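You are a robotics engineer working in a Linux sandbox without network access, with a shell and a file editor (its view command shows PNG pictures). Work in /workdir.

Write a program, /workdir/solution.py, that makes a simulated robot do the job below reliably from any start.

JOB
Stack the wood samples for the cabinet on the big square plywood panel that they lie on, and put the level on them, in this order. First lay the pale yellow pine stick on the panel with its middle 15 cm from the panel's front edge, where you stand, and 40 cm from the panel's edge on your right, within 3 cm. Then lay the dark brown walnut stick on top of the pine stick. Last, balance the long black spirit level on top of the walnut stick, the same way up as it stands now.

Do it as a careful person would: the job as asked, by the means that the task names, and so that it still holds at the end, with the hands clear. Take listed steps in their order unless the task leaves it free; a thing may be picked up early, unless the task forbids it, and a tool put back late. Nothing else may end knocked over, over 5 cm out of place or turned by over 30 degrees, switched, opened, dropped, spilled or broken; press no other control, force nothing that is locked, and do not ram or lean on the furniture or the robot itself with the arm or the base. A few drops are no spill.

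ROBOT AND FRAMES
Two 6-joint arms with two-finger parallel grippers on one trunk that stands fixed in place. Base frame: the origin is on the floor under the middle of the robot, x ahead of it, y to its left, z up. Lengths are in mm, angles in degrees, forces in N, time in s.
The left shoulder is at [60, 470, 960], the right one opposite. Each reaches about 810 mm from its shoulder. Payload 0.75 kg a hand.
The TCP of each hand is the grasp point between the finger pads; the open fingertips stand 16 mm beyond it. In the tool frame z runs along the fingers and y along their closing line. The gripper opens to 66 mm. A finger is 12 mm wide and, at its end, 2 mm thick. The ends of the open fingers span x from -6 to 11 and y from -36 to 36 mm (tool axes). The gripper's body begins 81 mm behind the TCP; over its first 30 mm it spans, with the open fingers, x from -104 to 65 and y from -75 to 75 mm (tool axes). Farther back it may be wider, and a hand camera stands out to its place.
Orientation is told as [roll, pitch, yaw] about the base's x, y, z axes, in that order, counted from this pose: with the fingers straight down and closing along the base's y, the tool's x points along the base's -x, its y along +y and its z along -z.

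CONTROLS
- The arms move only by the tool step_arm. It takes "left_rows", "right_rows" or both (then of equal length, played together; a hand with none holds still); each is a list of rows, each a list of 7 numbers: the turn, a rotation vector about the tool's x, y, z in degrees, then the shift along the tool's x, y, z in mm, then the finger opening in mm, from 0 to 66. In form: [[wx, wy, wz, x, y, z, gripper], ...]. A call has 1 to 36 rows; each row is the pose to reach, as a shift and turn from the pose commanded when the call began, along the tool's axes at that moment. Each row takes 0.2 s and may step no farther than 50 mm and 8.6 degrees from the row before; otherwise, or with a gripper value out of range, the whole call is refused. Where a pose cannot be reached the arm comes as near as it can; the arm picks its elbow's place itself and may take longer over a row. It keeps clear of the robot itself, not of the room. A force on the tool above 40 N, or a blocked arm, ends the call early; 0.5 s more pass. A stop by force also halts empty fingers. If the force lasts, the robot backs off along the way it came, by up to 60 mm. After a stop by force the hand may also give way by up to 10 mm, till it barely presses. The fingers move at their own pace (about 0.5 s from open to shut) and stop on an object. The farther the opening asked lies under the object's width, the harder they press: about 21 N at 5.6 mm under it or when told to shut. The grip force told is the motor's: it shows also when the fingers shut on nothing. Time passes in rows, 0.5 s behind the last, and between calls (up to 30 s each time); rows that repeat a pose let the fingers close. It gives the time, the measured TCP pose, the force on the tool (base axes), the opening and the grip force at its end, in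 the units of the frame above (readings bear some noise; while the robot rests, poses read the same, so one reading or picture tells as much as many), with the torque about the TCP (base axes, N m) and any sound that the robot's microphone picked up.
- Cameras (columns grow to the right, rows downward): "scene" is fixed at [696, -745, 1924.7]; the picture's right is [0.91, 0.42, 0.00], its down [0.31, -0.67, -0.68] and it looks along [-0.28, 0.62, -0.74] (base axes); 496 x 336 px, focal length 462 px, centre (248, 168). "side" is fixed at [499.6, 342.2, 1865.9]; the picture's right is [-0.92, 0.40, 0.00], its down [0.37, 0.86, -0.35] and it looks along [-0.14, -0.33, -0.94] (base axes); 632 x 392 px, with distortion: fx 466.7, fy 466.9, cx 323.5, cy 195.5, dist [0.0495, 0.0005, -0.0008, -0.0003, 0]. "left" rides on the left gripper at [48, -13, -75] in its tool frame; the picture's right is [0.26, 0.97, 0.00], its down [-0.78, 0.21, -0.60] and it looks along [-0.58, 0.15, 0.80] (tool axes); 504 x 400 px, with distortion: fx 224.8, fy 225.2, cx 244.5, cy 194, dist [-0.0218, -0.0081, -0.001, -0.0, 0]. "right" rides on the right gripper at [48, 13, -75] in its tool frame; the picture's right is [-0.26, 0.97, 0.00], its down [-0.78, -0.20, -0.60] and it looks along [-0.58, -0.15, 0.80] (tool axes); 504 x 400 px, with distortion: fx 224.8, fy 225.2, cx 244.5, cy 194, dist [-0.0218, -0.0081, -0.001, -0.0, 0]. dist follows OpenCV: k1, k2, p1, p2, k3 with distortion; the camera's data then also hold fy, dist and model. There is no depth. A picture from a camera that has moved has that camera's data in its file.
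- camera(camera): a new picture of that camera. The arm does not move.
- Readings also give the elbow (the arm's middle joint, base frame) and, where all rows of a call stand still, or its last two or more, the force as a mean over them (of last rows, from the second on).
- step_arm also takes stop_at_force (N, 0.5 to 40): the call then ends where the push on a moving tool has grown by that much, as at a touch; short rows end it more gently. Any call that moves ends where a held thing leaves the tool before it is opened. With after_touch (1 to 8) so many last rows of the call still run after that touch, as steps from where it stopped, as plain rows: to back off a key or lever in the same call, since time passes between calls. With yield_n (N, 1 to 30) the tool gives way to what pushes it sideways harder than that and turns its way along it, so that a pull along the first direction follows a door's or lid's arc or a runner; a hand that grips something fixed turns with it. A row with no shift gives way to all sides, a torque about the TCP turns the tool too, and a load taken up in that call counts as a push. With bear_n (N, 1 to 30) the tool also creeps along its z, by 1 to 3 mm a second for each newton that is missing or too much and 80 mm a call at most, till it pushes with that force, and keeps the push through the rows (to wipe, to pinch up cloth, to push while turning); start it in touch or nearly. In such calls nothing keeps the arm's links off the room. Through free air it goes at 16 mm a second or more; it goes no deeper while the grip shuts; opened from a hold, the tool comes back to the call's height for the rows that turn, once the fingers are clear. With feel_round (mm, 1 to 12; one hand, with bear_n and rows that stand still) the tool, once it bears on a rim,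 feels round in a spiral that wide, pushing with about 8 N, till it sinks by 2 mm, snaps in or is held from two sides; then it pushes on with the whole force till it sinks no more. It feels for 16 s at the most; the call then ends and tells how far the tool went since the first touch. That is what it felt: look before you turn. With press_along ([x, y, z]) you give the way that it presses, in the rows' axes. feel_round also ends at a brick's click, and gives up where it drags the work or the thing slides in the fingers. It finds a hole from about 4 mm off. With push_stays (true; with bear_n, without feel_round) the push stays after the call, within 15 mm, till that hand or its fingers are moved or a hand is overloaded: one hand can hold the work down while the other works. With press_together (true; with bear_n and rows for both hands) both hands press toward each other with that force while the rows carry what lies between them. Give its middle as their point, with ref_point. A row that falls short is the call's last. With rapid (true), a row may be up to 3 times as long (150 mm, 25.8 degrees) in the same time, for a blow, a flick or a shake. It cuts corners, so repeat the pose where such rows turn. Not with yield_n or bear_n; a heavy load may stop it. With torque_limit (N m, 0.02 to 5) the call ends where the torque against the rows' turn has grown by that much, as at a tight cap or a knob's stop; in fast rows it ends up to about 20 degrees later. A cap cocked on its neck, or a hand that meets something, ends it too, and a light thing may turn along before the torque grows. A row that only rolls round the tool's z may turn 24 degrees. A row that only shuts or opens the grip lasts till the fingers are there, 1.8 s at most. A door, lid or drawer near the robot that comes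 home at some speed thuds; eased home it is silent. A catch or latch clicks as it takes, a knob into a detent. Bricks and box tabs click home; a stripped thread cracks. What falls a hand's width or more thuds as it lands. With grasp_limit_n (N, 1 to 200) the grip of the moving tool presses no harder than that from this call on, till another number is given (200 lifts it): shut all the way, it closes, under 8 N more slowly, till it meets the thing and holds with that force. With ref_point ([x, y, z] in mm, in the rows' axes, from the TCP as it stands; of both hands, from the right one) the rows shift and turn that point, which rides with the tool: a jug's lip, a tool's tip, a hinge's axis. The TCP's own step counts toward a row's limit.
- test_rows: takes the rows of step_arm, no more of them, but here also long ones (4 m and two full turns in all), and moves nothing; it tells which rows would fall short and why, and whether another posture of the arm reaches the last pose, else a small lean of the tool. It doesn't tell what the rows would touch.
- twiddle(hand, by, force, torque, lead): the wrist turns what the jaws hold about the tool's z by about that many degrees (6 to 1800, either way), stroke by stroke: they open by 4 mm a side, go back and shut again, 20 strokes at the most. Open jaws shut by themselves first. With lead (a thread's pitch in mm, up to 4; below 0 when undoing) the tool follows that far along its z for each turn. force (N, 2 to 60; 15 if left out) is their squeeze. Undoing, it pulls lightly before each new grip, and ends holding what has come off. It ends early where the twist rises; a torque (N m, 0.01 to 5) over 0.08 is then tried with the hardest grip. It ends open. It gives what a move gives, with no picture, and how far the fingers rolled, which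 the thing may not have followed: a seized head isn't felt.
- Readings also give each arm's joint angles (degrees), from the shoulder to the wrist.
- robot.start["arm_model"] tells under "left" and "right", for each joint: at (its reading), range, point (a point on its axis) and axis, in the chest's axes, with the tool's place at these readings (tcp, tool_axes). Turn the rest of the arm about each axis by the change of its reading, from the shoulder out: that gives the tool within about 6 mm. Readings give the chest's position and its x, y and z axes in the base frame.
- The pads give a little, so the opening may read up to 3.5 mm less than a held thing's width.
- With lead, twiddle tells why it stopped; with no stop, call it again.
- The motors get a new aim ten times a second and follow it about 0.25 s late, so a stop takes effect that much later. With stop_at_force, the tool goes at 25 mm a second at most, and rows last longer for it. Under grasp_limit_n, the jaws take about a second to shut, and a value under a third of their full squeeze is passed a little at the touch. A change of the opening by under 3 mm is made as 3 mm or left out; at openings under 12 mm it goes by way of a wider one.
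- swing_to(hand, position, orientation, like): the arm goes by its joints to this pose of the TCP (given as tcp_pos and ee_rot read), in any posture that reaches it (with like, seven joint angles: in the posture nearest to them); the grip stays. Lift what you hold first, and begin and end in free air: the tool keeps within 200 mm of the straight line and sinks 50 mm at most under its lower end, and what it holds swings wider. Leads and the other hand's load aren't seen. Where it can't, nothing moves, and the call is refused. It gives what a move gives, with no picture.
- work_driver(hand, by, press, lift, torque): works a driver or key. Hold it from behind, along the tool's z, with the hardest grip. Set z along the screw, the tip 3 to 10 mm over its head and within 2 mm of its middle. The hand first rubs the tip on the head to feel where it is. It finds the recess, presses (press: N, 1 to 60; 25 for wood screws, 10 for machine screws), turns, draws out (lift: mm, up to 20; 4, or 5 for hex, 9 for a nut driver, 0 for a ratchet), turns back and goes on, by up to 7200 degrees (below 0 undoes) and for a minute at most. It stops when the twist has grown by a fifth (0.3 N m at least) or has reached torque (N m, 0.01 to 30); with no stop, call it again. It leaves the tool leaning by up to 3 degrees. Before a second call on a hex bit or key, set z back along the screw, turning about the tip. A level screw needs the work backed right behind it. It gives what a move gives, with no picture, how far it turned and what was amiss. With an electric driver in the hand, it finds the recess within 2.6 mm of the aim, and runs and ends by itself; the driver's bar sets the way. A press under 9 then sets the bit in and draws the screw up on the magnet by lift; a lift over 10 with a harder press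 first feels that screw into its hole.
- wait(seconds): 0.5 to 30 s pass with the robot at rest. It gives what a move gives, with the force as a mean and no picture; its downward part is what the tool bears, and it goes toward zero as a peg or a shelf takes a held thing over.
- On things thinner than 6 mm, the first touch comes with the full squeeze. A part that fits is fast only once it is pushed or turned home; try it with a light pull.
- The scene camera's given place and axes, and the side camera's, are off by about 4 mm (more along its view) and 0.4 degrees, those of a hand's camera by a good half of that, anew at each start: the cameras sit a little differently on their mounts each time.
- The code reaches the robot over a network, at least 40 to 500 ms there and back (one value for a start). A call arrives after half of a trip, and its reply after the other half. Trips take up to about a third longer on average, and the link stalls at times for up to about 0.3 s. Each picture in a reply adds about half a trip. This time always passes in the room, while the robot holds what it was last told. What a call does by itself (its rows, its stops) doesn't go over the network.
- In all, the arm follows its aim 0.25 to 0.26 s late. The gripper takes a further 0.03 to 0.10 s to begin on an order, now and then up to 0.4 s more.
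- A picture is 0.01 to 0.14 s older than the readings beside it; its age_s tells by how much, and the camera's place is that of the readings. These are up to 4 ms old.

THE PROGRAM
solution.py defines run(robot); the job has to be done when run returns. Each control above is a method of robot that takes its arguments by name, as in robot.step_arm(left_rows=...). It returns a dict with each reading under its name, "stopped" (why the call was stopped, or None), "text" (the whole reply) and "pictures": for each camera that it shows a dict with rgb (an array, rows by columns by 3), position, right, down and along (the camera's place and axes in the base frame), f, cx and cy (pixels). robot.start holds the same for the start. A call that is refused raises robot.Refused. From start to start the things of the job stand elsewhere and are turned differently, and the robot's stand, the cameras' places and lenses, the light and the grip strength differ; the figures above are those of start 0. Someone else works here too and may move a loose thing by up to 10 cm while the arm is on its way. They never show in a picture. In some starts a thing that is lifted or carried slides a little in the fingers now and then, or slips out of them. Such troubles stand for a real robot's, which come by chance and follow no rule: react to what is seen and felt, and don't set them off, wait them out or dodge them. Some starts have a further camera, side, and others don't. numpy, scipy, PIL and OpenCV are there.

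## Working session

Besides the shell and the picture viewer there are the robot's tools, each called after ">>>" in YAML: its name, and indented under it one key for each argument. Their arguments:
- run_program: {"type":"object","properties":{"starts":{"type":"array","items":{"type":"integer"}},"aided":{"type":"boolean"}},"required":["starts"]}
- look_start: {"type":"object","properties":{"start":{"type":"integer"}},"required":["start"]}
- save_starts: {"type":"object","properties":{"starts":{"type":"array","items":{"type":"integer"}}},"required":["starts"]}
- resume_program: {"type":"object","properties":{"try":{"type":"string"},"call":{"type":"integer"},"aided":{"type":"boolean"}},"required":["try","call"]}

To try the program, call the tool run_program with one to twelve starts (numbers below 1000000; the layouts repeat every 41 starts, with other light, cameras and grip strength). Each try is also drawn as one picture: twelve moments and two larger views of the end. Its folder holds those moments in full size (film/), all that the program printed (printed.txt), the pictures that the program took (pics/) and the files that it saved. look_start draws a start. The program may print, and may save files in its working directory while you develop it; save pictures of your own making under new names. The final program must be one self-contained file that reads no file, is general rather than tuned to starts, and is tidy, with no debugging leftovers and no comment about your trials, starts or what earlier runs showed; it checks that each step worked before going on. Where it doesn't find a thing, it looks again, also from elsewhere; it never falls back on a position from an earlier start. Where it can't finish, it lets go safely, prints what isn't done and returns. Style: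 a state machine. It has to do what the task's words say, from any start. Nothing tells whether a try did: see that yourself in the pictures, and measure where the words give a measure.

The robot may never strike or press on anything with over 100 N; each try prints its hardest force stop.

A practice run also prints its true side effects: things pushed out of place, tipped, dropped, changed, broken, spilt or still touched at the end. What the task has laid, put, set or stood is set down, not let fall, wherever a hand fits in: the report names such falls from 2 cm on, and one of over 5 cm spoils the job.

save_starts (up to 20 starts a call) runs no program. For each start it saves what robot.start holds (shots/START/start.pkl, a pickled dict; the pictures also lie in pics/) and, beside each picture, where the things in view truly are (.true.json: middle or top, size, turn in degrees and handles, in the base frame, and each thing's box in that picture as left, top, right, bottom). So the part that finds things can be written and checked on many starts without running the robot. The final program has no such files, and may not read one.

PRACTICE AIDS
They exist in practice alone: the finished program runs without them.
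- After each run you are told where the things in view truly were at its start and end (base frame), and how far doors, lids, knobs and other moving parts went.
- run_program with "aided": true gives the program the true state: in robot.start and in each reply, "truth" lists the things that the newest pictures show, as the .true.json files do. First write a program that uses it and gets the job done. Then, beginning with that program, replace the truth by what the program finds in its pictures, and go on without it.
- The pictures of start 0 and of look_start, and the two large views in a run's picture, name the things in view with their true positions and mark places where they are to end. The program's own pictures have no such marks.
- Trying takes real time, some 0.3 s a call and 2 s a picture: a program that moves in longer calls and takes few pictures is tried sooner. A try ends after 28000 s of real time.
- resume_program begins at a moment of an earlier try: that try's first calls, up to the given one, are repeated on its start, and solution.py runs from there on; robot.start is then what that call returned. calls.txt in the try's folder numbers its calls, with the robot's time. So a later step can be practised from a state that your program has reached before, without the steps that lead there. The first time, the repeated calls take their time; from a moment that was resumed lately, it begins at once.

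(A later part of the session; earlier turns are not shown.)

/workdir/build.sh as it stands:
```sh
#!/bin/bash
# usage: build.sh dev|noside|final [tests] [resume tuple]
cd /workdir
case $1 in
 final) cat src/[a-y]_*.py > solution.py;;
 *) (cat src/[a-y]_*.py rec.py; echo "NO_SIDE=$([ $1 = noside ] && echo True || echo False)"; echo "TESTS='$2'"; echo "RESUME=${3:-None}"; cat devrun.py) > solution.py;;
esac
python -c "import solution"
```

```bash
cd /workdir && cat src/e_plan.py
```

```text
# ---------------------------------------------------------------- planning

FINGERTIP_DROP = 19.0  # of the fingertips' lowest corner, under the grasp point
TIP_GAP = 6.0  # between the fingertips and the foot of what they hold
ROLLS = np.array([0, -14, 14, -28, 28, -41, 41])  # a rolled grasp reaches farther; only for dragging
CORNER_ROLL = 18.0  # of a grasp across the corners of the toppled level
TURN_UP = 80.0  # the toppled level falls onto its foot from 63 degrees on, but may lag in the fingers
BACK_OFF = make_pose((0, 0, -45))  # of the tool, from the level that it has stood up
LIFT_COST, DRAG_COST = 1.0, 0.9
HEADROOM = 40.0  # under a carried thing
GOAL_TOLERANCE = 15.0
SPOTS = flat_pose(*np.meshgrid(np.arange(32, 440, 35), np.arange(50, 1400, 50), 0.0, np.arange(0, 360, 15),
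                               indexing="ij")).reshape(-1, 2, 12, 4, 4)  # on the panel, to put things aside


def hover_height(thing):
    """How far over its grasp the tool has to be for the fingertips to clear the thing."""
    return thing.size[2] - TIP_GAP + 8


def grasp_height(thing, pitch):
    """Of the grasp point over the thing's middle: low, but the camera of a pitched hand has to clear the thing."""
    half = thing.size[2] / 2
    return max(FINGERTIP_DROP + TIP_GAP - half, half - (21 if pitch < 30 else 17))


def leaning(thing, roll):
    """Rolls a grasp so that the lower fingertip is at the thing's foot and both fingers have equal room."""
    _, width, height = thing.size
    cos, sin, side = np.cos(np.radians(roll)), np.sin(np.radians(abs(roll))), -np.sign(roll)
    room = (FULL_OPENING - width * cos - height * sin) / (1 + cos)
    tip = make_pose((0, side * FULL_OPENING / 2, TIP_GAP - height / 2))
    foot = make_pose((0, side * (width / 2 + room), -height / 2), turn([roll, 0, 0]))
    return foot @ inverse(tip) if roll else np.eye(4)


def rolling_up(thing, side, count):
    """Poses of the toppled level, from where it lies, as it rolls up about one edge; side is that of the vial."""
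    edge = make_pose(thing.size * (0, -side, -1) / 2)
    return np.array([edge @ make_pose(np.zeros(3), turn([side * angle, 0, 0])) @ inverse(edge)
                     for angle in np.linspace(0, TURN_UP, count)])


class Holds:
    """The ways to hold a thing: with which arm, how far from its middle, and how pitched."""

    def __init__(self, thing, arms, panel):
        end = thing.size[0] / 2 - 30
        ways = [(shift, pitch, True) for shift in (0, -18, 18, -36) for pitch in (0, 12, 24, 34)]
        ways += [(shift, pitch, False) for shift in (-end, -0.5 * end - 15) for pitch in (0, 18, 34)]
        table = list(itertools.product(arms.values(), ways))
        self.hover = make_pose(UP * hover_height(thing))
        self.arms = [arm for arm, _ in table]
        self.tools = np.array([make_pose((shift, 0, grasp_height(thing, pitch)), tool_axes(0, pitch))
                               for _, (shift, pitch, _) in table])
        slender = thing.size[2] / thing.size[1]  # the fingers can only square up what is slender enough
        self.rolls = ROLLS[np.abs(ROLLS) <= (45 if slender > 1.5 else 15 if slender > 0.9 else 0)]
        self.leans = np.array([leaning(thing, roll) for roll in self.rolls])
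        self.for_righting = [index for index, (_, (_, pitch, lifts)) in enumerate(table) if pitch < 20 and lifts]
        self.lift_costs = np.array([LIFT_COST + abs(shift) / 200 + (pitch / 60) ** 2 if lifts else np.inf
                                    for _, (shift, pitch, lifts) in table])
        self.drag_costs = np.array([DRAG_COST + (pitch / 70) ** 2 for _, (_, pitch, _) in table])
        self.spots = raised(panel.pose, thing.size[2] / 2) @ SPOTS
        self.spot_costs = self.reach_costs(self.spots, 12.0)

    def reach_costs(self, poses, margin=0.0):
        """What reaching each hold costs with the thing at each pose; holds come last."""
        slack = np.stack([arm.slack(poses @ (self.hover @ tool)) for arm, tool in zip(self.arms, self.tools)], -1)
        return np.where(slack > margin, 0.3 * ramp(slack, 50, 0) ** 2, np.inf)


@dataclass(eq=False)
class Move:
    """Take a thing from where it is to a target pose."""
    thing: Thing
    arm: Arm
    hold: np.ndarray  # the tool's pose in the thing's axes
    lean: np.ndarray  # rolls the hold while the thing is grasped
    target: np.ndarray
    dragged: bool
    cost: float
    support: str = None  # the name of the thing that it is to lie on
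    opening: float = FULL_OPENING
    release_opening: float = FULL_OPENING
    travel_z: float = 0.0  # of the thing's middle, while it is carried
    vial_side: int = 0  # along the thing's y, if this move stands the toppled level up

    def grasp(self, pose, above=0.0):
        return pose @ self.lean @ raised(self.hold, above)


class Surroundings:
    """What a thing and the hand that moves it must keep clear of."""

    def __init__(self, fixed, others, leeway=0.0):
        self.tight, self.roomy = (np.maximum(heights, footprints(others, max(margin, 3 + leeway)))
                                  for margin, heights in fixed)

    def clear(self, points, roomy=False, headroom=0.0):
        """Whether each set of points passes over everything that stands on the panel."""
        heights = look_up(self.roomy if roomy else self.tight, points)
        return np.all((heights == 0) | (points[..., 2] > PANEL_TOP + heights + headroom), -1)

    def opening_for(self, thing, tool):
        """How wide the fingers may open round the thing here, and what a tight place costs."""
        rolled = abs(tool[2, 1]) > 0.1
        for room, roomy, cost in ((30, True, 0.0), (30, False, 0.4), (18, False, 1.0)):
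            opening = FULL_OPENING if rolled else min(FULL_OPENING, thing.size[1] + room)
            if self.clear(carry(tool, gripper_points(opening)), roomy):
                return opening, cost
        return FULL_OPENING, np.inf


def layers_done(things, goal):
    """How many things, from the pine up, are known to lie as they should."""
    below = None
    for done, thing in enumerate(map(things.get, ORDER)):
        if not thing or thing.toppled:
            return done
        if below:
            along, across, _ = thing.offset_on(below)
            in_place = thing.lies_on(below) and abs(along) < 30 and abs(across) < 0.33 * below.size[1]
        else:
            in_place = np.linalg.norm(thing.middle[:2] - goal[:2]) < GOAL_TOLERANCE and thing.top < PANEL_TOP + 55
        if not in_place:
            return done
        below = thing
    return len(ORDER)


class Planner:
    """Searches for the cheapest sequence of moves that builds the stack.

    The stack may have any heading.  Things that are in the way, or that no hand can take straight to
    the stack, are first lifted or dragged to another spot.
    """

    def __init__(self, world):
        self.world = world
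        self.arms = world.body.arms
        self.holds = {}
        self.fixed = self.values = None
        self.leeway = 0.0  # extra room for the move in question
        self.moves_left = 0  # of the last plan

    def prepare(self):
        heights = self.world.obstacles.copy()
        for arm in self.arms.values():
            heights[np.linalg.norm(GRID - arm.shoulder[:2], axis=-1) < 120] = 500
        self.fixed = [(margin, cv2.dilate(heights, disc(cells))) for margin, cells in ((3.0, 3), (12.0, 7))]
        self.values = {}

    def holds_of(self, thing):
        key = (thing.name, *thing.size)
        if key not in self.holds:
            self.holds[key] = Holds(thing, self.arms, self.world.panel)
        return self.holds[key]

    def shun(self, move):
        """Make the hold of a move that went wrong dearer, so that another is soon tried."""
        holds = self.holds_of(move.thing)
        same = np.isclose(holds.tools, move.hold).all((1, 2)) & [arm is move.arm for arm in holds.arms]
        holds.lift_costs += 0.15 * same
        holds.drag_costs += 0.15 * same

    def surroundings(self, things, *left_out):
        others = [thing for name, thing in things.items() if name not in left_out]
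        return Surroundings(self.fixed, others, self.leeway)

    def stack(self, things, done, yaw):
        """All things as they are to lie in the end."""
        stack = {name: things[name] for name in ORDER[:done]}
        below = things[ORDER[done - 1]] if done else None
        for name in ORDER[done:]:
            place = (*below.middle[:2], below.top) if below else self.world.goal
            below = stack[name] = things[name].at(raised(flat_pose(*place, yaw), things[name].size[2] / 2))
        return stack

    def on_panel(self, thing, poses):
        ends = carry(inverse(self.world.panel.pose) @ poses, np.array([[-0.3], [0.3]]) * thing.size * (1, 0, 0))
        return np.all((ends[..., :2] > 25) & (ends[..., :2] < PANEL_SIDE - 25), (-1, -2))

    def relayed_costs(self, thing, from_hold=np.inf, from_spot=np.inf):
        """What finishing with a thing costs at least if it may go by other spots: from each hold and each spot."""
        holds = self.holds_of(thing)
        reach = holds.spot_costs + np.where(self.on_panel(thing, holds.spots), 0, np.inf)[..., None]
        via = np.inf
        for _ in range(3):
            spot = np.minimum((reach + np.minimum(from_hold, via)).min((1, 3)), from_spot)
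            via = (reach + spot[:, None, :, None]).min((0, 1, 2)) + holds.drag_costs
        return via, spot

    def onward_costs(self, thing, target):
        """What it costs at least to bring a thing to a target: straight from each hold, or relayed."""
        key = (thing.name, *np.round(target[:3, 3]), round(yaw_of(target)))
        if key not in self.values:
            holds = self.holds_of(thing)
            direct = holds.lift_costs + holds.reach_costs(np.array([target, target @ END_FOR_END])).min(0)
            self.values[key] = direct, *self.relayed_costs(thing, from_hold=direct)
        return self.values[key]

    def source_costs(self, thing):
        """What each hold costs where the thing lies: by end, roll and hold."""
        holds, key = self.holds_of(thing), (thing.name, thing.pose.tobytes())
        if key not in self.values:
            poses = np.array([thing.pose @ holds.leans, thing.pose @ END_FOR_END @ holds.leans])
            self.values[key] = holds.reach_costs(poses) + (holds.rolls[:, None] / 32) ** 2
        return self.values[key].copy()

    def estimates(self, things, done, yaw):
        """For each thing still to be stacked, a guess at its cost as it lies, and if it is moved first."""
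        stack = self.stack(things, done, yaw)
        guesses = {}
        for index, name in list(enumerate(ORDER))[done:]:
            direct, via, _ = self.onward_costs(things[name], stack[name].pose)
            source = self.source_costs(things[name])
            site = footprints([stack[other] for other in ORDER[done:index]], 10)
            in_way = look_up(site, carry(things[name].pose, things[name].underside())).any()
            moved = (source + via).min()
            guesses[name] = (moved if in_way else min(moved, (source[:, 0] + direct).min()), moved)
        return guesses

    def complete(self, move, around, at_target):
        """Check a move against what is in the way, and fill in its openings, height and cost."""
        thing, arm = move.thing, move.arm
        start, end = move.grasp(thing.pose), move.target @ move.hold
        move.opening, tight_start = around.opening_for(thing, start)
        move.release_opening, tight_end = at_target.opening_for(thing, end)
        move.cost += tight_start + tight_end
        if not np.isfinite(move.cost):
            return False
        if move.dragged:
            tools = arm.between(start, end, 10, 2)
            return (arm.slack(tools).min() > 0 and around.clear(carry(tools, gripper_points(thing.size[1]))).all()
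                    and around.clear(carry(tools @ inverse(move.hold), thing.underside())).all())
        body = np.vstack([carry(inverse(move.hold), thing.underside()), gripper_points(thing.size[1])])
        for rise in np.arange(0, 90, 15):
            move.travel_z = max(thing.middle[2], move.target[2, 3]) + HEADROOM + 2 + rise
            up, over = (at_height(pose, move.travel_z) @ move.hold for pose in (thing.pose, move.target))
            across = arm.pulled_in(arm.between(up, over, 20, 3))
            ends = arm.pulled_in(np.vstack([arm.between(start, up, 10, 3), arm.between(end, over, 10, 3)]))
            if (arm.slack(across).min() > -1 and around.clear(carry(across, body), True, HEADROOM).all()
                    and around.clear(carry(ends, body)).all()):
                move.cost += rise / 300
                return True
        return False

    def travel_cost(self, start, ends):
        turned = np.abs(wrap(yaw_of(ends) - yaw_of(start)))
        return np.linalg.norm(ends[..., :2, 3] - start[..., :2, 3], axis=-1) / 2500 + turned / 500

    def stacking(self, things, done, yaw):
        """The best move that lays the next thing on the stack, as a list of one or none."""
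        name = ORDER[done]
        thing, target = things[name], self.stack(things, done, yaw)[name].pose
        around, at_target = self.surroundings(things, name), self.surroundings(things, name, *ORDER[:done])
        if not at_target.clear(carry(target, thing.underside()), True, 12):
            return []
        holds = self.holds_of(thing)
        starts, ends = (np.array([pose, pose @ END_FOR_END]) for pose in (thing.pose, target))
        costs = (holds.reach_costs(starts)[:, None] + holds.reach_costs(ends, self.leeway) + holds.lift_costs
                 + self.travel_cost(starts[:, None], ends)[..., None])
        found = []
        for first, last, hold in zip(*np.unravel_index(np.argsort(costs, None), costs.shape)):
            if costs[first, last, hold] >= min([move.cost for move in found] + [np.inf]):
                break
            move = Move(thing.at(starts[first]), holds.arms[hold], holds.tools[hold], np.eye(4), ends[last], False,
                        costs[first, last, hold], ORDER[done - 1] if done else None)
            if self.complete(move, around, at_target):
                found.append(move)
        return sorted(found, key=lambda move: move.cost)[:1]

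    def clearing(self, things, done, yaw, name):
        """A few good moves that take a thing to a better spot for building the stack."""
        stack = self.stack(things, done, yaw)
        site = [stack[other] for other in ORDER[done:ORDER.index(name)]]
        return self.shifting(things, name, self.onward_costs(things[name], stack[name].pose)[2], site)

    def shifting(self, things, name, onward, site):
        """A few good moves that take a thing to a spot off the site, given what it costs to go on from each."""
        thing, holds = things[name], self.holds_of(things[name])
        around = self.surroundings(things, name)
        kept_free = Surroundings(self.fixed, [other for other in things.values() if other is not thing] + site)
        spots, onward = holds.spots[:, 0], onward.copy()
        near = np.isfinite(onward)
        onward[near] += (np.where(kept_free.clear(carry(spots[near], thing.underside(10)), True), 0, np.inf)
                         + 0.3 * ~kept_free.clear(carry(spots[near], thing.underside(32)), True)
                         + 0.8 * ~look_up(self.world.in_sight, carry(spots[near], thing.underside())).all(-1))
        usable = np.broadcast_to(np.isfinite(onward)[:, None], holds.spots.shape[:3])
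        spots, reach = holds.spots[usable], holds.spot_costs[usable]
        onward = np.broadcast_to(onward[:, None], usable.shape)[usable]
        starts = np.array([thing.pose, thing.pose @ END_FOR_END])
        travel = self.travel_cost(starts[:, None], spots)
        travel[travel < 0.012] = np.inf  # it lies there already
        source = self.source_costs(thing)
        for index in zip(*np.nonzero(np.isfinite(source))):
            tool = starts[index[0]] @ holds.leans[index[1]] @ holds.tools[index[2]]
            source[index] += np.where(np.isfinite(around.opening_for(thing, tool)[1]), 0, np.inf)
        moves = []
        for dragged in (True, False) if thing.bottom < PANEL_TOP + 5 else (False,):
            first = source.min(1) + holds.drag_costs if dragged else source[:, 0] + holds.lift_costs
            costs = first[:, None] + reach + travel[..., None]
            best = costs.argmin(2)
            totals = costs.min(2) + onward
            ends, places = np.unravel_index(np.argsort(totals, None)[:np.isfinite(totals).sum()], totals.shape)
            if dragged:
                smooth = self.slides(thing, starts[ends], spots[places], holds.tools[best[ends, places], 0, 3], around)
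                ends, places = ends[smooth], places[smooth]
            found = []
            for end, place in list(zip(ends, places))[:150]:
                if len(found) < 2 and all(self.travel_cost(move.target, spots[place]) > 0.08 for move in found):
                    hold = best[end, place]
                    lean = holds.leans[source[end, :, hold].argmin() if dragged else 0]
                    move = Move(thing.at(starts[end]), holds.arms[hold], holds.tools[hold], lean, spots[place],
                                dragged, costs[end, place, hold])
                    if self.complete(move, around, around):
                        found.append(move)
            moves += found
        return moves

    def slides(self, thing, starts, ends, shifts, around):
        """Which drags, each gripped at its shift from the middle, keep well clear and on the panel."""
        swing = wrap(yaw_of(ends) - yaw_of(starts))
        grips = [poses[:, :3, 3] + shifts[:, None] * poses[:, :3, 0] for poses in (starts, ends)]
        good = np.abs(swing) < 95
        for share in np.linspace(0.08, 0.92, 11):
            poses = flat_pose(*(grips[0] + share * (grips[1] - grips[0]))[good].T,
                              yaw_of(starts[good]) + share * swing[good])
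            poses[:, :3, 3] -= shifts[good, None] * poses[:, :3, 0]
            swept = carry(poses, thing.underside(6 * min(1.0, 3 * share)))
            good[good] = around.clear(swept, True) & self.on_panel(thing, poses)
        return good

    def rightings(self, level, poses, side, margin):
        """For each hold that can stand the toppled level up, the move and its cost at each of the poses."""
        holds, around = self.holds_of(level), self.surroundings(self.world.things, level.name)
        lean = raised(leaning(level, -side * CORNER_ROLL), -3)
        turns = rolling_up(level, side, 5)
        for hold in holds.for_righting:
            move = Move(level, holds.arms[hold], holds.tools[hold], lean, level.pose @ turns[-1], True, 0.0,
                        vial_side=side)
            path = [move.grasp(np.eye(4), hover_height(level)), *move.grasp(turns), move.grasp(turns[-1]) @ BACK_OFF]
            tools = poses[..., None, :, :] @ np.array(path)
            slack = move.arm.slack(tools).min(-1)
            good = (slack > margin) & self.on_panel(level, poses)
            good[good] = (around.clear(carry(tools[good], gripper_points(FULL_OPENING)), margin > 0).all(-1)
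                          & around.clear(carry(poses[good] @ turns[-1], level.underside(12)), margin > 0))
            yield move, np.where(good, holds.lift_costs[hold] + ramp(slack, 50, 0) / 2, np.inf)

    def standing_up(self, level, margin):
        """The best move that stands the toppled level up where it lies, as a list of one or none."""
        moves = []
        for end, side in ((level, 1), (level.at(level.pose @ END_FOR_END), -1)):
            for move, costs in self.rightings(end, end.pose[None], side, margin):
                move.cost = costs[0]
                moves += [move] * bool(np.isfinite(move.cost) and level.bottom < PANEL_TOP + 5)
        return sorted(moves, key=lambda move: move.cost)[:1]

    def righting(self):
        """The fewest moves that stand the toppled level up, or None."""
        things, self.leeway = self.world.things, 0.0
        level = things["level"]
        left, right = (np.min([costs for _, costs in self.rightings(level, self.holds_of(level).spots, side, 15.0)], 0)
                       for side in (1, -1))
        onward = self.relayed_costs(level, from_spot=np.minimum(left, right[:, ::-1]).max(1))[1]
        ways = [([], level)]
        for _ in range(4):
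            plans = [moves + [last] for moves, end in ways for last in self.standing_up(end, 10.0 if moves else 0.0)]
            if plans:
                return min(plans, key=lambda moves: sum(move.cost for move in moves))
            ways = [(moves + [move], end.at(move.target @ inverse(move.thing.pose) @ end.pose))
                    for moves, end in ways[:16] for move in self.shifting(things | {"level": end}, "level", onward, [])]
        return None

    def search(self, leeway, patience):
        """The moves that finish the job, or None.  All but the first have this much room to spare."""
        things = dict(self.world.things)
        done = layers_done(things, self.world.goal)
        queue, serial, reached = [], itertools.count(), {}

        def offer(things, done, yaw, moves):
            spent = sum(move.cost for move in moves)
            loose = [(*things[name].middle, yaw_of(things[name].pose) % 180) for name in ORDER[done:]]
            state = (yaw, *np.round(loose).ravel())
            if spent > reached.get(state, np.inf) - 0.3:
                return
            reached[state] = spent
            guesses = self.estimates(things, done, yaw)
            ahead = sum(as_it_lies for as_it_lies, _ in guesses.values())
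            if np.isfinite(ahead):
                extras = {name: moved - as_it_lies + 0.01 for name, (as_it_lies, moved) in guesses.items()}
                for name, extra in ({None: 0.0} | extras).items():
                    if np.isfinite(extra):
                        rank = spent + 1.3 * (ahead + extra)
                        heapq.heappush(queue, (rank, next(serial), things, done, yaw, moves, name))

        if done:
            offer(things, done, yaw_of(things[ORDER[done - 1]].pose), [])
        for yaw in range(0, 180, 10):
            if not done or abs(wrap(yaw - yaw_of(things["pine"].pose), 180)) > 7:
                offer(things, 0, yaw, [])
        for _ in range(patience):
            if not queue:
                break
            *_, things, done, yaw, moves, name = heapq.heappop(queue)
            if done == len(ORDER):
                return moves
            thing = things[name or ORDER[done]]
            if any(other.lies_on(thing) for other in things.values()):
                continue
            self.leeway = leeway if moves else 0.0
            for move in self.clearing(things, done, yaw, name) if name else self.stacking(things, done, yaw):
                offer(things | {thing.name: thing.at(move.target)}, done + (name is None), yaw, moves + [move])
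        return None

    def plan(self):
        """The moves that finish the job, or None.

        Things never land quite as planned, so a plan should leave room; it may use that room up
        where it would otherwise grow longer than the last plan.
        """
        self.prepare()
        if self.world.things["level"].toppled:
            return self.righting()
        plans = []
        for leeway, patience in ((7.0, 1500), (3.0, 800), (0.0, 3000)):
            plans += filter(None, [self.search(leeway, patience)])
            if plans and (len(plans[-1]) <= self.moves_left or not self.moves_left):
                break
        best = min(plans, key=len, default=None)
        self.moves_left = len(best) - 1 if best else 0
        return best
```

```bash
cd /workdir && cat src/f_job.py; cat devrun.py | head -80
```

```text
# ---------------------------------------------------------------- the job

MAX_MOVES, MAX_UPSETS, MAX_NEW_GRIPS = 30, 15, 3
LOOK_HEIGHT = 80.0  # of the tool over its grasp, for the first look
HOVER_GAP = 16.0  # between a held thing and its place, while it is lined up
GIVE = 10.0  # by which a stretched arm that carries a thing is drawn in when friction stops it
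PRESSING = 8.5  # upward force on the tool that friction in the joints does not account for
LOOKOUTS = (("right", 260, 450, 25), ("left", 300, 400, 35), ("right", 350, 300, 50), ("right", 230, 520, -15),
            ("left", 260, 470, 0))  # hand, x, y outward, heading inward
STEPS = ("the pine stick does not lie at its place on the panel", "the walnut stick does not lie on the pine stick",
         "the level does not rest on the walnut stick")


class State(Enum):
    SURVEY = auto()
    SEARCH = auto()
    PLAN = auto()
    APPROACH = auto()
    GRASP = auto()
    STAND_UP = auto()
    DRAG = auto()
    LIFT = auto()
    CARRY = auto()
    LINE_UP = auto()
    SET_DOWN = auto()
    RELEASE = auto()
    RECOVER = auto()
    INSPECT = auto()
    GIVE_UP = auto()
    END = auto()


class Job:
    """The state machine.  Each state has a method of its name, which returns the next state."""

    def __init__(self, robot):
        self.body = Body(robot)
        self.world = World(self.body)
        self.planner = Planner(self.world)
        self.move = None
        self.origin = None  # where a lifted thing can be put back
        self.moves = self.upsets = self.searches = self.new_grips = 0
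        self.trouble = "the things did not stay where they were put"

    def run(self):
        state = State.SURVEY
        while state is not State.END:
            state = self.step(state)

    def step(self, state):
        try:
            return getattr(self, state.name.lower())()
        except Upset as upset:
            self.trouble = str(upset)
            self.upsets += 1
            return State.RECOVER if self.upsets <= MAX_UPSETS + 3 else State.GIVE_UP

    # Helpers

    @property
    def arm(self):
        return self.move.arm

    @property
    def clear_height(self):
        """A height of the tool at which the fingers pass over everything."""
        return max([PANEL_TOP + TALL_OBSTACLE] + [thing.top for thing in self.world.things.values()]) + 60

    def park(self, arm):
        if self.body.miss(arm, arm.parked) > 40:
            self.body.rise(arm, self.clear_height)
            self.body.move(arm, arm.parked, 40, 8)

    def lookout(self):
        """An arm and a pose from which its camera sees the panel, or a long face of the toppled level."""
        if self.world.vial_hidden:
            level, distance = self.world.things["level"], (130, 70)[self.searches % 2]
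            facing = [level.pose @ make_pose((0, -side * distance, 0), tool_axes(90 * side)) for side in (1, -1)]
            ways = itertools.product(self.body.arms.values(), [at_height(pose, PANEL_TOP + 170) for pose in facing])
            return max(ways, key=lambda way: way[0].slack(way[1]))
        hand, x, y, heading = LOOKOUTS[self.searches % len(LOOKOUTS)]
        arm = self.body.arms[hand]
        return arm, make_pose((x, y * arm.outward, PANEL_TOP + 290), tool_axes(-heading * arm.outward, 12))

    def look(self, fixed=True):
        moved = self.world.look(self.arm, self.move.thing, fixed)
        if moved:
            raise Upset(f"the {moved[0]} was not where it had been")

    def check_grip(self):
        if not self.arm.grips(self.move.thing):
            raise Upset(f"the {self.move.thing.name} is not in the fingers")

    def target(self):
        """Where the held thing is to lie, going by where its support has last been seen."""
        move = self.move
        if not move.support:
            return move.target
        support = self.world.things[move.support]
        yaw = yaw_of(move.target) + wrap(yaw_of(support.pose) - yaw_of(move.target), 180)
        return flat_pose(*support.middle[:2], support.top + move.thing.size[2] / 2, yaw)

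    def hoist(self, shortfall=0.0):
        """Rise till all of the held thing is at its travelling height, however it sits in the fingers."""
        thing = self.move.thing
        lacking = self.move.travel_z - thing.size[2] / 2 - thing.bottom
        if lacking > shortfall:
            self.body.rise(self.arm, self.arm.tool[2, 3] + lacking, give=GIVE)
            self.check_grip()

    def carry_over_target(self):
        """Carry the held thing a stretch at a time, and see after each whether it has slid."""
        arm, height = self.arm, self.move.travel_z
        path = arm.between(arm.tool, at_height(self.target(), height) @ inverse(arm.in_tool), 20, 3) @ arm.in_tool
        for stretch in split(path, 5):
            self.hoist(8.0)
            self.body.move(arm, at_height(stretch[-1], height) @ inverse(arm.in_tool), 20, 3, give=GIVE)
            self.check_grip()
            self.world.watch(arm)

    def tool_over_target(self, gap):
        return raised(self.target() @ inverse(self.arm.in_tool), gap)

    def off_target(self):
        """The held thing's shift and turn from its target, in the target's axes."""
        return change_between(np.eye(4), inverse(self.target()) @ self.move.thing.pose)

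    def misfit(self):
        """How badly the held thing is lined up over its target; under 1 is good."""
        along, across, gap, *angles = self.off_target()
        allowed = 3.0 if self.move.support else 6.0
        return max(abs(across) / allowed, abs(along) / 8, gap / (HOVER_GAP + 10), np.linalg.norm(angles) / allowed)

    # States

    def survey(self):
        self.move = None
        for arm in self.body.arms.values():
            self.park(arm)
        self.world.survey()
        return State.PLAN

    def search(self):
        """Look with a hand camera, from another place each time."""
        if self.searches >= 2 * len(LOOKOUTS):
            return State.GIVE_UP
        arm, lookout = self.lookout()
        self.searches += 1
        arm.opening = FULL_OPENING
        self.body.move(arm, lookout, 40, 8)
        self.world.survey(arm)
        self.park(arm)
        return State.PLAN

    def plan(self):
        if not self.world.complete:
            self.trouble = "not all of the things and the panel's corner could be found"
            return State.SEARCH
        if layers_done(self.world.things, self.world.goal) == len(ORDER):
            return State.END
        if self.moves >= MAX_MOVES or self.upsets >= MAX_UPSETS:
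            return State.GIVE_UP
        moves = self.planner.plan()
        if not moves:
            self.trouble = "no way was found to bring the things to the stack"
            return State.SEARCH
        self.move = moves[0]
        self.origin = None if self.move.dragged else self.move.thing.pose
        self.moves += 1
        self.searches = 0
        self.world.things[self.move.thing.name] = self.move.thing
        return State.APPROACH

    def approach(self):
        move, arm, thing = self.move, self.arm, self.move.thing
        arm.opening = move.opening
        high = move.grasp(thing.pose, LOOK_HEIGHT)
        self.body.move(arm, at_height(high, max(self.clear_height, high[2, 3]) + 15), 40, 8)
        self.body.move(arm, high)
        self.look()
        hover = move.grasp(thing.pose, hover_height(thing))
        self.body.move(arm, hover, 15)
        self.body.settle(arm, hover, 4.0)
        self.look(fixed=False)
        self.body.settle(arm, move.grasp(thing.pose, hover_height(thing)), 4.0)
        return State.GRASP

    def grasp(self):
        move, arm, thing = self.move, self.arm, self.move.thing
        grasp = move.grasp(thing.pose)
        self.body.move(arm, move.grasp(thing.pose, 12), 10)
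        self.body.move(arm, grasp, 5)
        self.body.settle(arm, grasp)
        if self.body.miss(arm, grasp) > 10:
            raise Upset(f"the fingers did not get round the {thing.name}")
        if arm.lift_force > PRESSING and not move.vial_side:  # a fingertip touches the panel
            self.body.move(arm, raised(arm.tool, 4), 5)
        self.body.grip(arm, 0.0)
        self.check_grip()
        if move.vial_side:
            return State.STAND_UP
        arm.take_up(thing)
        return State.DRAG if move.dragged else State.LIFT

    def stand_up(self):
        """Roll the toppled level past its balance point, just over the panel; let go, it settles on its foot."""
        move, arm, thing = self.move, self.arm, self.move.thing
        poses = thing.pose @ rolling_up(thing, move.vial_side, 4)
        arm.held, arm.in_tool = thing, inverse(move.grasp(np.eye(4)))
        self.body.rise(arm, arm.tool[2, 3] + HOVER_GAP, 5.0)
        for pose in poses[1:]:
            self.body.move(arm, raised(move.grasp(pose), HOVER_GAP), 5, 3)
            self.check_grip()
        self.body.settle(arm, raised(move.grasp(poses[-1]), HOVER_GAP), 5.0)
        return State.SET_DOWN

    def drag(self):
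        """Slide the thing over the panel, easing it up a little so as not to press on it."""
        arm = self.arm
        height = arm.tool[2, 3] + 3
        for stretch in split(arm.between(arm.tool, self.move.target @ self.move.hold, 10, 2), 4):
            self.body.move(arm, at_height(stretch[-1], height), 10, 2)
            self.check_grip()
            if arm.lift_force > PRESSING:
                height = max(height, arm.tool[2, 3] + 5)
        self.body.settle(arm, at_height(stretch[-1], height), 8.0, 2)
        return State.SET_DOWN

    def lift(self):
        thing = self.move.thing
        self.hoist()
        self.look()
        over_top = inverse(self.arm.in_tool)[2, 3] - thing.size[2] / 2
        if over_top > 6 and self.new_grips < MAX_NEW_GRIPS:
            self.new_grips += 1
            raise Upset(f"the {thing.name} slid down to the fingertips")
        return State.CARRY

    def carry(self):
        self.carry_over_target()
        return State.LINE_UP

    def line_up(self):
        for _ in range(4):
            self.look()
            if self.misfit() < 1:
                return State.SET_DOWN
            for _ in range(6):
                if self.misfit() > 0.7:
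                    gap = np.clip(self.off_target()[2], 9.0, HOVER_GAP)
                    self.body.move(self.arm, self.tool_over_target(gap), 10, 3)
            self.check_grip()
        if self.misfit() > 2.5:
            raise Upset(f"the {self.move.thing.name} could not be lined up with its place")
        return State.SET_DOWN

    def set_down(self):
        """Lower the thing in short steps till the arm no longer follows them.

        Friction alone can stall the arm for a while, so a long stall is needed where neither the
        force nor the height tells of a touch.
        """
        arm, lag = self.arm, 0.0
        for _ in range(60):
            gap, height = self.move.thing.middle[2] - self.target()[2, 3], arm.tool[2, 3]
            if lag >= (2.5 if gap < 12 and arm.lift_force > PRESSING else 14 if gap < 5 else 45):
                return State.RELEASE
            if gap < -16:
                break
            over = self.tool_over_target(gap) if gap > 7 else arm.tool
            self.body.play(arm, [make_pose(over[:3, 3] - 4 * UP, arm.tool[:3, :3])], rests=2)
            self.check_grip()
            sunk = height - arm.tool[2, 3]
            lag = 0.0 if sunk > 2.5 else lag + 4 - max(sunk, 0)
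        raise Upset(f"the {self.move.thing.name} did not come to rest on its place")

    def release(self):
        move, arm, thing = self.move, self.arm, self.move.thing
        arm.held = None
        thing.pose = flat_pose(*thing.middle[:2], self.target()[2, 3], yaw_of(thing.pose))
        self.body.grip(arm, move.release_opening)
        if move.vial_side:
            self.body.move(arm, arm.tool @ BACK_OFF, 6)
        self.body.rise(arm, arm.tool[2, 3] + hover_height(thing), 8.0)
        return State.INSPECT if move.vial_side else State.SURVEY

    def recover(self):
        """Put a thing that is still held back where it was, else right where it is, and look again."""
        if not self.move:
            return State.SURVEY
        move, arm, thing = self.move, self.arm, self.move.thing
        self.planner.shun(move)
        if not (arm.held and arm.grips(thing)):
            arm.held = None
            self.body.grip(arm, move.opening)
            return State.INSPECT
        origin, self.origin, move.support = self.origin, None, None
        if origin is None:
            move.target = flat_pose(*thing.middle[:2], PANEL_TOP + thing.size[2] / 2, yaw_of(thing.pose))
            return State.SET_DOWN
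        move.target = origin
        if np.linalg.norm(self.off_target()[:2]) > 20 or abs(self.off_target()[5]) > 6:
            self.carry_over_target()
        self.body.move(arm, self.tool_over_target(HOVER_GAP + 8), 10, 3)
        return State.LINE_UP

    def inspect(self):
        """Find the thing of the last move anew, with the hand's camera above where it has been."""
        arm, thing = self.arm, self.move.thing
        over = flat_pose(*thing.middle, yaw_of(thing.pose)) @ self.move.hold
        self.body.rise(arm, self.clear_height)
        self.body.move(arm, at_height(over, self.clear_height + 30), 40, 8)
        self.world.things.pop(thing.name, None)
        self.world.survey(arm)
        return State.SURVEY

    def give_up(self):
        for arm in self.body.arms.values():
            with contextlib.suppress(Upset):
                if arm.held:
                    self.body.grip(arm, self.move.opening)
                self.park(arm)
        done = layers_done(self.world.things, self.world.goal) if self.world.corner_seen else 0
        print(f"Not done: {'; '.join(STEPS[done:])}. The last trouble was that {self.trouble}.")
        return State.END


def run(robot):
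    Job(robot).run()


def _describe(m):
    return '%s %s %s s%d p%d r%d o%d/%d (%d,%d,%d)->(%d,%d,%d) z%d c%.1f'%(m.thing.name,m.arm.hand[0].upper(),'RIGHT%+d'%m.vial_side if m.vial_side else 'drag' if m.dragged else 'lift',m.hold[0,3],round(np.degrees(np.arccos(-m.hold[2,2]))),round(turn_of(m.lean[:3,:3])[0]),m.opening,m.release_opening,*m.thing.middle[:2],yaw_of(m.thing.pose),*m.target[:2,3],yaw_of(m.target),max(0,m.travel_z-m.thing.middle[2]),m.cost)
def _things(w):
    return ' '.join('%s(%.0f,%.0f,%.0f|%.1f)'%(n[0],*t.middle,yaw_of(t.pose)) for n,t in w.things.items())
def _truth(robot):
    if not robot.truth: return ''
    return ' TRUTH '+' '.join('%s(%.0f,%.0f,%.0f|%.1f t%.1f)'%(x['name'].split()[-1][0] if 'level' in x['name'] else x['name'][0],*x['centre'],x['yaw']+(90 if 'pine' in x['name'] else 0),x.get('tilt',0)) for x in robot.truth if any(k in x['name'] for k in ('pine','walnut','level')))
def run(robot):
    import time, traceback
    robot=Recorder(robot); note=robot.note
    now=robot.start
    global RESUME
    if isinstance(RESUME,list): RESUME=min(RESUME,key=lambda r: abs(r[2]-now['time_s']))
    if RESUME: robot.start=_pickle.load(open(f'/workdir/runs/{RESUME[0]}/log.pkl','rb'))[0][2]; robot.log[0]=('start',{},robot.start)
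    if NO_SIDE: robot.start=dict(robot.start); robot.start['pictures']={k:v for k,v in robot.start['pictures'].items() if k!='side'}
    job=Job(robot); w=job.world; snaps=[]
    note('cameras',job.body.fixed_cameras)
    if RESUME:
        S=_pickle.load(open(f'/workdir/runs/{RESUME[0]}/snaps.pkl','rb'))[RESUME[1]][4]
        w.things={nm:Thing(nm,sz.copy(),p.copy()) for nm,(sz,p) in S['things'].items()}
        w.panel=Thing('panel',np.zeros(3),S['panel'].copy()); w.corner_seen=S['corner_seen']; w.mounts=dict(S['mounts'])
        for h,d in S['arms'].items():
            for kk in ('error','doubt','checked_at','opening'): setattr(job.body.arms[h],kk,d[kk])
            job.body.arms[h].read(now)
    rng=np.random.default_rng(int(abs(robot.start['left_tcp_pos'][0]*10+robot.start['pictures']['scene']['position'][0]*100)))
    if 'topple' in TESTS:
        lift=job.lift; did=[]
        def lift2():
            arm,thing=job.arm,job.move.thing
            if thing.name!='level' or did or thing.toppled: return lift()
            did.append(1); p=raised(thing.pose,6); it=inverse(arm.in_tool)
            opts=[p@make_pose(np.zeros(3),turn([s*42,0,0])) for s in rng.permutation([1,-1])]
            opts=[o for o in opts if arm.slack(o@it)>0] or [max(opts,key=lambda o:arm.slack(o@it))]
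            note('TEST topple'); job.body.move(arm,opts[0]@it,10,4); job.body.settle(arm,opts[0]@it); arm.held=None
            job.body.grip(arm,66); job.body.move(arm,opts[0]@raised(it,60),15); job.body.rise(arm,1050); job.body.grip(arm,0)
            raise Upset('test: toppled')
        job.lift=lift2
    if 'shift' in TESTS:
        app=job.approach; did2=[]
        def app2():
            if len(did2)<3 and rng.random()<0.5:
                t=job.move.thing; d=rng.uniform(15,100); a=rng.uniform(0,6.28); did2.append(1)
                t.pose=nudged(t.pose,np.array([d*np.cos(a),d*np.sin(a),0,0,0,rng.uniform(-15,15)])); note('TEST shift',t.name,round(d))
            return app()
        job.approach=app2
    def wrap_method(obj,name,after):
        f=getattr(obj,name)
        def g(*a,**k):
            t0=time.process_time(); n0=len(robot.log)
            if name in ('look','survey'): snaps.append((name,n0,[getattr(x,'hand',getattr(x,'name',x)) for x in a],k,_snapshot(w)))
            r=f(*a,**k); after(r,time.process_time()-t0,*a); return r
        setattr(obj,name,g)
    def after_look(r,dt,arm,*a):
        note(f' LOOK[{len(snaps)-1}] {dt:.1f}s',r,'err',arm.error,'sd',np.sqrt(arm.doubt.diagonal()),_things(w),_truth(robot))
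        if arm.held: note('      off',job.off_target(),'in hand',change_between(job.move.hold,inverse(arm.in_tool)))
    wrap_method(w,'look',after_look)
    wrap_method(w,'watch',lambda r,dt,arm: note(f' WATCH {dt:.1f}s off',job.off_target(),'in hand',change_between(job.move.hold,inverse(arm.in_tool)),_truth(robot)))
    wrap_method(w,'survey',lambda r,dt,*a: note(f' SURVEY[{len(snaps)-1}] {dt:.1f}s corner',w.corner_seen,'goal',w.goal[:2],_things(w),_truth(robot)))
    wrap_method(job.planner,'plan',lambda r,dt: note(f' PLAN {dt:.1f}s\n    '+'\n    '.join(_describe(m) for m in r or [])))
    step=job.step
    def traced(state):
        n=job.upsets; extra=''
        if job.move and job.arm.held: extra=job.off_target()
        note(state.name,extra); r=step(state)
        if job.upsets>n: note('UPSET',job.trouble)
        return r
    job.step=traced
    try: job.run()
    except Exception: note('CRASH',traceback.format_exc()); print('CRASH')
    finally:
        note('END moves',job.moves,'upsets',job.upsets); robot.save(); _pickle.dump(snaps,open('snaps.pkl','wb'))
def _snapshot(w):
    return dict(things={n:(t.size.copy(),t.pose.copy()) for n,t in w.things.items()},panel=None if w.panel is None else w.panel.pose.copy(),corner_seen=w.corner_seen,mounts=dict(w.mounts),
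        arms={h:{k:(v.name if isinstance(v,Thing) else v) for k,v in vars(a).items()} for h,a in w.body.arms.items()})
```

```bash
cd /workdir && cp -r src src_bak027 && ./build.sh dev && tail -3 solution.py >/dev/null && grep -n "^NO_SIDE\|^TESTS\|^RESUME" solution.py
```

```text
1889:NO_SIDE=False
1890:TESTS=''
1891:RESUME=None
```

>>> run_program:
  starts: [100,123,124,125,126,127,128,129,130,131,132,146]
  aided: true

```text
start 100: the program ran to its end; ended at 345 s after 230 calls; force stops 0; side effects: none; picture: runs/028_start100/film.png
truly, at the start (base frame, mm): pine offcut middle [509.0, 258.0, 955.0], turned -90.0 degrees; square plywood panel middle [1014.0, 339.0, 926.0], turned -89.0 degrees; walnut offcut middle [359.0, -87.0, 947.0], turned -61.0 degrees; spirit level middle [517.0, -49.0, 955.0], turned -89.0 degrees; tape measure middle [450.0, 330.0, 965.0], turned -90.0 degrees
truly, at the end (base frame, mm): pine offcut middle [408.0, -29.0, 955.0], turned 141.0 degrees; square plywood panel middle [1014.0, 339.0, 926.0], turned -89.0 degrees; walnut offcut middle [408.0, -27.0, 993.0], turned -128.0 degrees; spirit level middle [408.0, -25.0, 1031.0], turned -127.0 degrees; tape measure middle [450.0, 330.0, 965.0], turned -90.0 degrees

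start 123: the program ran to its end; ended at 237 s after 176 calls; force stops 0; side effects: none; picture: runs/028_start123/film.png
truly, at the start (base frame, mm): pine offcut middle [397.0, 200.0, 955.0], turned -90.0 degrees; square plywood panel middle [1014.0, 439.0, 926.0], turned -89.0 degrees; walnut offcut middle [367.0, -26.0, 947.0], turned -175.0 degrees; spirit level middle [594.0, 38.0, 955.0], turned -82.0 degrees; tape measure middle [450.0, 430.0, 965.0], turned -90.0 degrees
truly, at the end (base frame, mm): pine offcut middle [403.0, 66.0, 955.0], turned -110.0 degrees; square plywood panel middle [1014.0, 439.0, 926.0], turned -89.0 degrees; walnut offcut middle [403.0, 65.0, 993.0], turned 159.0 degrees; spirit level middle [403.0, 66.0, 1031.0], turned -22.0 degrees; tape measure middle [450.0, 430.0, 965.0], turned -90.0 degrees

start 124: the program ran to its end; ended at 276 s after 169 calls; force stops 0; side effects: none; picture: runs/028_start124/film.png
truly, at the start (base frame, mm): pine offcut middle [356.0, 210.0, 955.0], turned -90.0 degrees; square plywood panel middle [1014.0, 339.0, 926.0], turned -89.0 degrees; walnut offcut middle [380.0, -168.0, 947.0], turned -124.0 degrees; spirit level middle [521.0, -123.0, 955.0], turned 98.0 degrees; tape measure middle [450.0, 330.0, 965.0], turned -90.0 degrees
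truly, at the end (base frame, mm): pine offcut middle [406.0, -33.0, 955.0], turned 180.0 degrees; square plywood panel middle [1014.0, 339.0, 926.0], turned -89.0 degrees; walnut offcut middle [405.0, -33.0, 993.0], turned -89.0 degrees; spirit level middle [407.0, -31.0, 1031.0], turned 91.0 degrees; tape measure middle [450.0, 330.0, 965.0], turned -90.0 degrees

start 125: the program ran to its end; ended at 298 s after 212 calls; force stops 0; side effects: none; picture: runs/028_start125/film.png
truly, at the start (base frame, mm): pine offcut middle [551.0, 207.0, 955.0], turned -90.0 degrees; square plywood panel middle [1064.0, 289.0, 926.0], turned -89.0 degrees; walnut offcut middle [468.0, -207.0, 947.0], turned 158.0 degrees; spirit level middle [626.0, -91.0, 955.0], turned 82.0 degrees
truly, at the end (base frame, mm): pine offcut middle [457.0, -78.0, 955.0], turned 120.0 degrees; square plywood panel middle [1064.0, 289.0, 926.0], turned -89.0 degrees; walnut offcut middle [457.0, -78.0, 993.0], turned -150.0 degrees; spirit level middle [458.0, -78.0, 1031.0], turned 30.0 degrees

start 126: the program ran to its end; ended at 214 s after 173 calls; force stops 0; side effects: none; picture: runs/028_start126/film.png
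truly, at the start (base frame, mm): pine offcut middle [413.0, 81.0, 955.0], turned -90.0 degrees; square plywood panel middle [1014.0, 339.0, 926.0], turned -89.0 degrees; walnut offcut middle [390.0, -252.0, 947.0], turned -60.0 degrees; spirit level middle [550.0, 67.0, 955.0], turned -97.0 degrees; tape measure middle [450.0, 330.0, 965.0], turned -90.0 degrees
truly, at the end (base frame, mm): pine offcut middle [407.0, -31.0, 955.0], turned 179.0 degrees; square plywood panel middle [1014.0, 339.0, 926.0], turned -89.0 degrees; walnut offcut middle [408.0, -31.0, 993.0], turned -91.0 degrees; spirit level middle [409.0, -30.0, 1031.0], turned -91.0 degrees; tape measure middle [450.0, 330.0, 965.0], turned -90.0 degrees

start 127: the program ran to its end; ended at 351 s after 206 calls; force stops 0; side effects: none; picture: runs/028_start127/film.png
truly, at the start (base frame, mm): pine offcut middle [366.0, 268.0, 955.0], turned -90.0 degrees; square plywood panel middle [1014.0, 389.0, 926.0], turned -89.0 degrees; walnut offcut middle [366.0, -68.0, 947.0], turned 55.0 degrees; spirit level middle [561.0, -84.0, 955.0], turned 95.0 degrees; tape measure middle [450.0, 380.0, 965.0], turned -90.0 degrees
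truly, at the end (base frame, mm): pine offcut middle [403.0, 16.0, 955.0], turned -140.0 degrees; square plywood panel middle [1014.0, 389.0, 926.0], turned -89.0 degrees; walnut offcut middle [403.0, 15.0, 993.0], turned 130.0 degrees; spirit level middle [403.0, 14.0, 1031.0], turned 130.0 degrees; tape measure middle [450.0, 380.0, 965.0], turned -90.0 degrees

start 128: the program ran to its end; ended at 272 s after 193 calls; force stops 0; side effects: none; picture: runs/028_start128/film.png
truly, at the start (base frame, mm): pine offcut middle [424.0, 113.0, 955.0], turned -90.0 degrees; square plywood panel middle [1014.0, 339.0, 926.0], turned -89.0 degrees; walnut offcut middle [324.0, -111.0, 947.0], turned 134.0 degrees; spirit level middle [550.0, -20.0, 955.0], turned -90.0 degrees; tape measure middle [450.0, 330.0, 965.0], turned -90.0 degrees
truly, at the end (base frame, mm): pine offcut middle [403.0, -34.0, 955.0], turned -179.0 degrees; square plywood panel middle [1014.0, 339.0, 926.0], turned -89.0 degrees; walnut offcut middle [403.0, -34.0, 993.0], turned 90.0 degrees; spirit level middle [402.0, -35.0, 1031.0], turned -90.0 degrees; tape measure middle [450.0, 330.0, 965.0], turned -90.0 degrees

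start 129: the program ran to its end; ended at 491 s after 301 calls; force stops 0; side effects: none; picture: runs/028_start129/film.png
truly, at the start (base frame, mm): pine offcut middle [529.0, 195.0, 955.0], turned -90.0 degrees; square plywood panel middle [1114.0, 339.0, 926.0], turned -89.0 degrees; walnut offcut middle [490.0, -250.0, 947.0], turned 164.0 degrees; spirit level middle [553.0, 23.0, 955.0], turned -169.0 degrees
truly, at the end (base frame, mm): pine offcut middle [506.0, -31.0, 955.0], turned 130.0 degrees; square plywood panel middle [1114.0, 339.0, 926.0], turned -89.0 degrees; walnut offcut middle [507.0, -31.0, 993.0], turned -139.0 degrees; spirit level middle [505.0, -28.0, 1031.0], turned -139.0 degrees

start 130: the program ran to its end; ended at 312 s after 232 calls; force stops 0; side effects: none; picture: runs/028_start130/film.png
truly, at the start (base frame, mm): pine offcut middle [447.0, 77.0, 955.0], turned -90.0 degrees; square plywood panel middle [1114.0, 239.0, 926.0], turned -89.0 degrees; walnut offcut middle [497.0, -191.0, 947.0], turned -165.0 degrees; spirit level middle [665.0, -146.0, 955.0], turned -92.0 degrees; tape measure middle [550.0, 230.0, 965.0], turned -90.0 degrees
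truly, at the end (base frame, mm): pine offcut middle [503.0, -134.0, 955.0], turned 130.0 degrees; square plywood panel middle [1114.0, 239.0, 926.0], turned -89.0 degrees; walnut offcut middle [503.0, -134.0, 993.0], turned -140.0 degrees; spirit level middle [501.0, -134.0, 1031.0], turned -140.0 degrees

start 131: the program ran to its end; ended at 308 s after 205 calls; force stops 0; side effects: none; picture: runs/028_start131/film.png
truly, at the start (base frame, mm): pine offcut middle [495.0, 142.0, 955.0], turned -90.0 degrees; square plywood panel middle [1114.0, 439.0, 926.0], turned -89.0 degrees; walnut offcut middle [461.0, -108.0, 947.0], turned -32.0 degrees; spirit level middle [687.0, 176.0, 955.0], turned 77.0 degrees; tape measure middle [550.0, 430.0, 965.0], turned -90.0 degrees
truly, at the end (base frame, mm): pine offcut middle [506.0, 69.0, 955.0], turned -130.0 degrees; square plywood panel middle [1114.0, 439.0, 926.0], turned -89.0 degrees; walnut offcut middle [508.0, 68.0, 993.0], turned -40.0 degrees; spirit level middle [510.0, 69.0, 1031.0], turned 140.0 degrees; tape measure middle [550.0, 430.0, 965.0], turned -90.0 degrees

start 132: the program ran to its end; ended at 266 s after 178 calls; force stops 0; side effects: none; picture: runs/028_start132/film.png
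truly, at the start (base frame, mm): pine offcut middle [365.0, 150.0, 955.0], turned -90.0 degrees; square plywood panel middle [1014.0, 339.0, 926.0], turned -89.0 degrees; walnut offcut middle [389.0, -164.0, 947.0], turned -37.0 degrees; spirit level middle [540.0, -2.0, 955.0], turned 90.0 degrees; tape measure middle [450.0, 330.0, 965.0], turned -90.0 degrees
truly, at the end (base frame, mm): pine offcut middle [404.0, -34.0, 955.0], turned 179.0 degrees; square plywood panel middle [1014.0, 339.0, 926.0], turned -89.0 degrees; walnut offcut middle [404.0, -33.0, 993.0], turned -92.0 degrees; spirit level middle [405.0, -33.0, 1031.0], turned 88.0 degrees; tape measure middle [450.0, 330.0, 965.0], turned -90.0 degrees

start 146: the program ran to its end; ended at 434 s after 259 calls; force stops 0; side effects: none; picture: runs/028_start146/film.png
truly, at the start (base frame, mm): pine offcut middle [479.0, 109.0, 955.0], turned -90.0 degrees; square plywood panel middle [1114.0, 239.0, 926.0], turned -89.0 degrees; walnut offcut middle [550.0, -182.0, 947.0], turned 136.0 degrees; spirit level middle [699.0, -116.0, 955.0], turned 100.0 degrees; tape measure middle [550.0, 230.0, 965.0], turned -90.0 degrees
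truly, at the end (base frame, mm): pine offcut middle [505.0, -130.0, 955.0], turned 131.0 degrees; square plywood panel middle [1114.0, 239.0, 926.0], turned -89.0 degrees; walnut offcut middle [507.0, -130.0, 993.0], turned -139.0 degrees; spirit level middle [507.0, -131.0, 1031.0], turned 41.0 degrees
```

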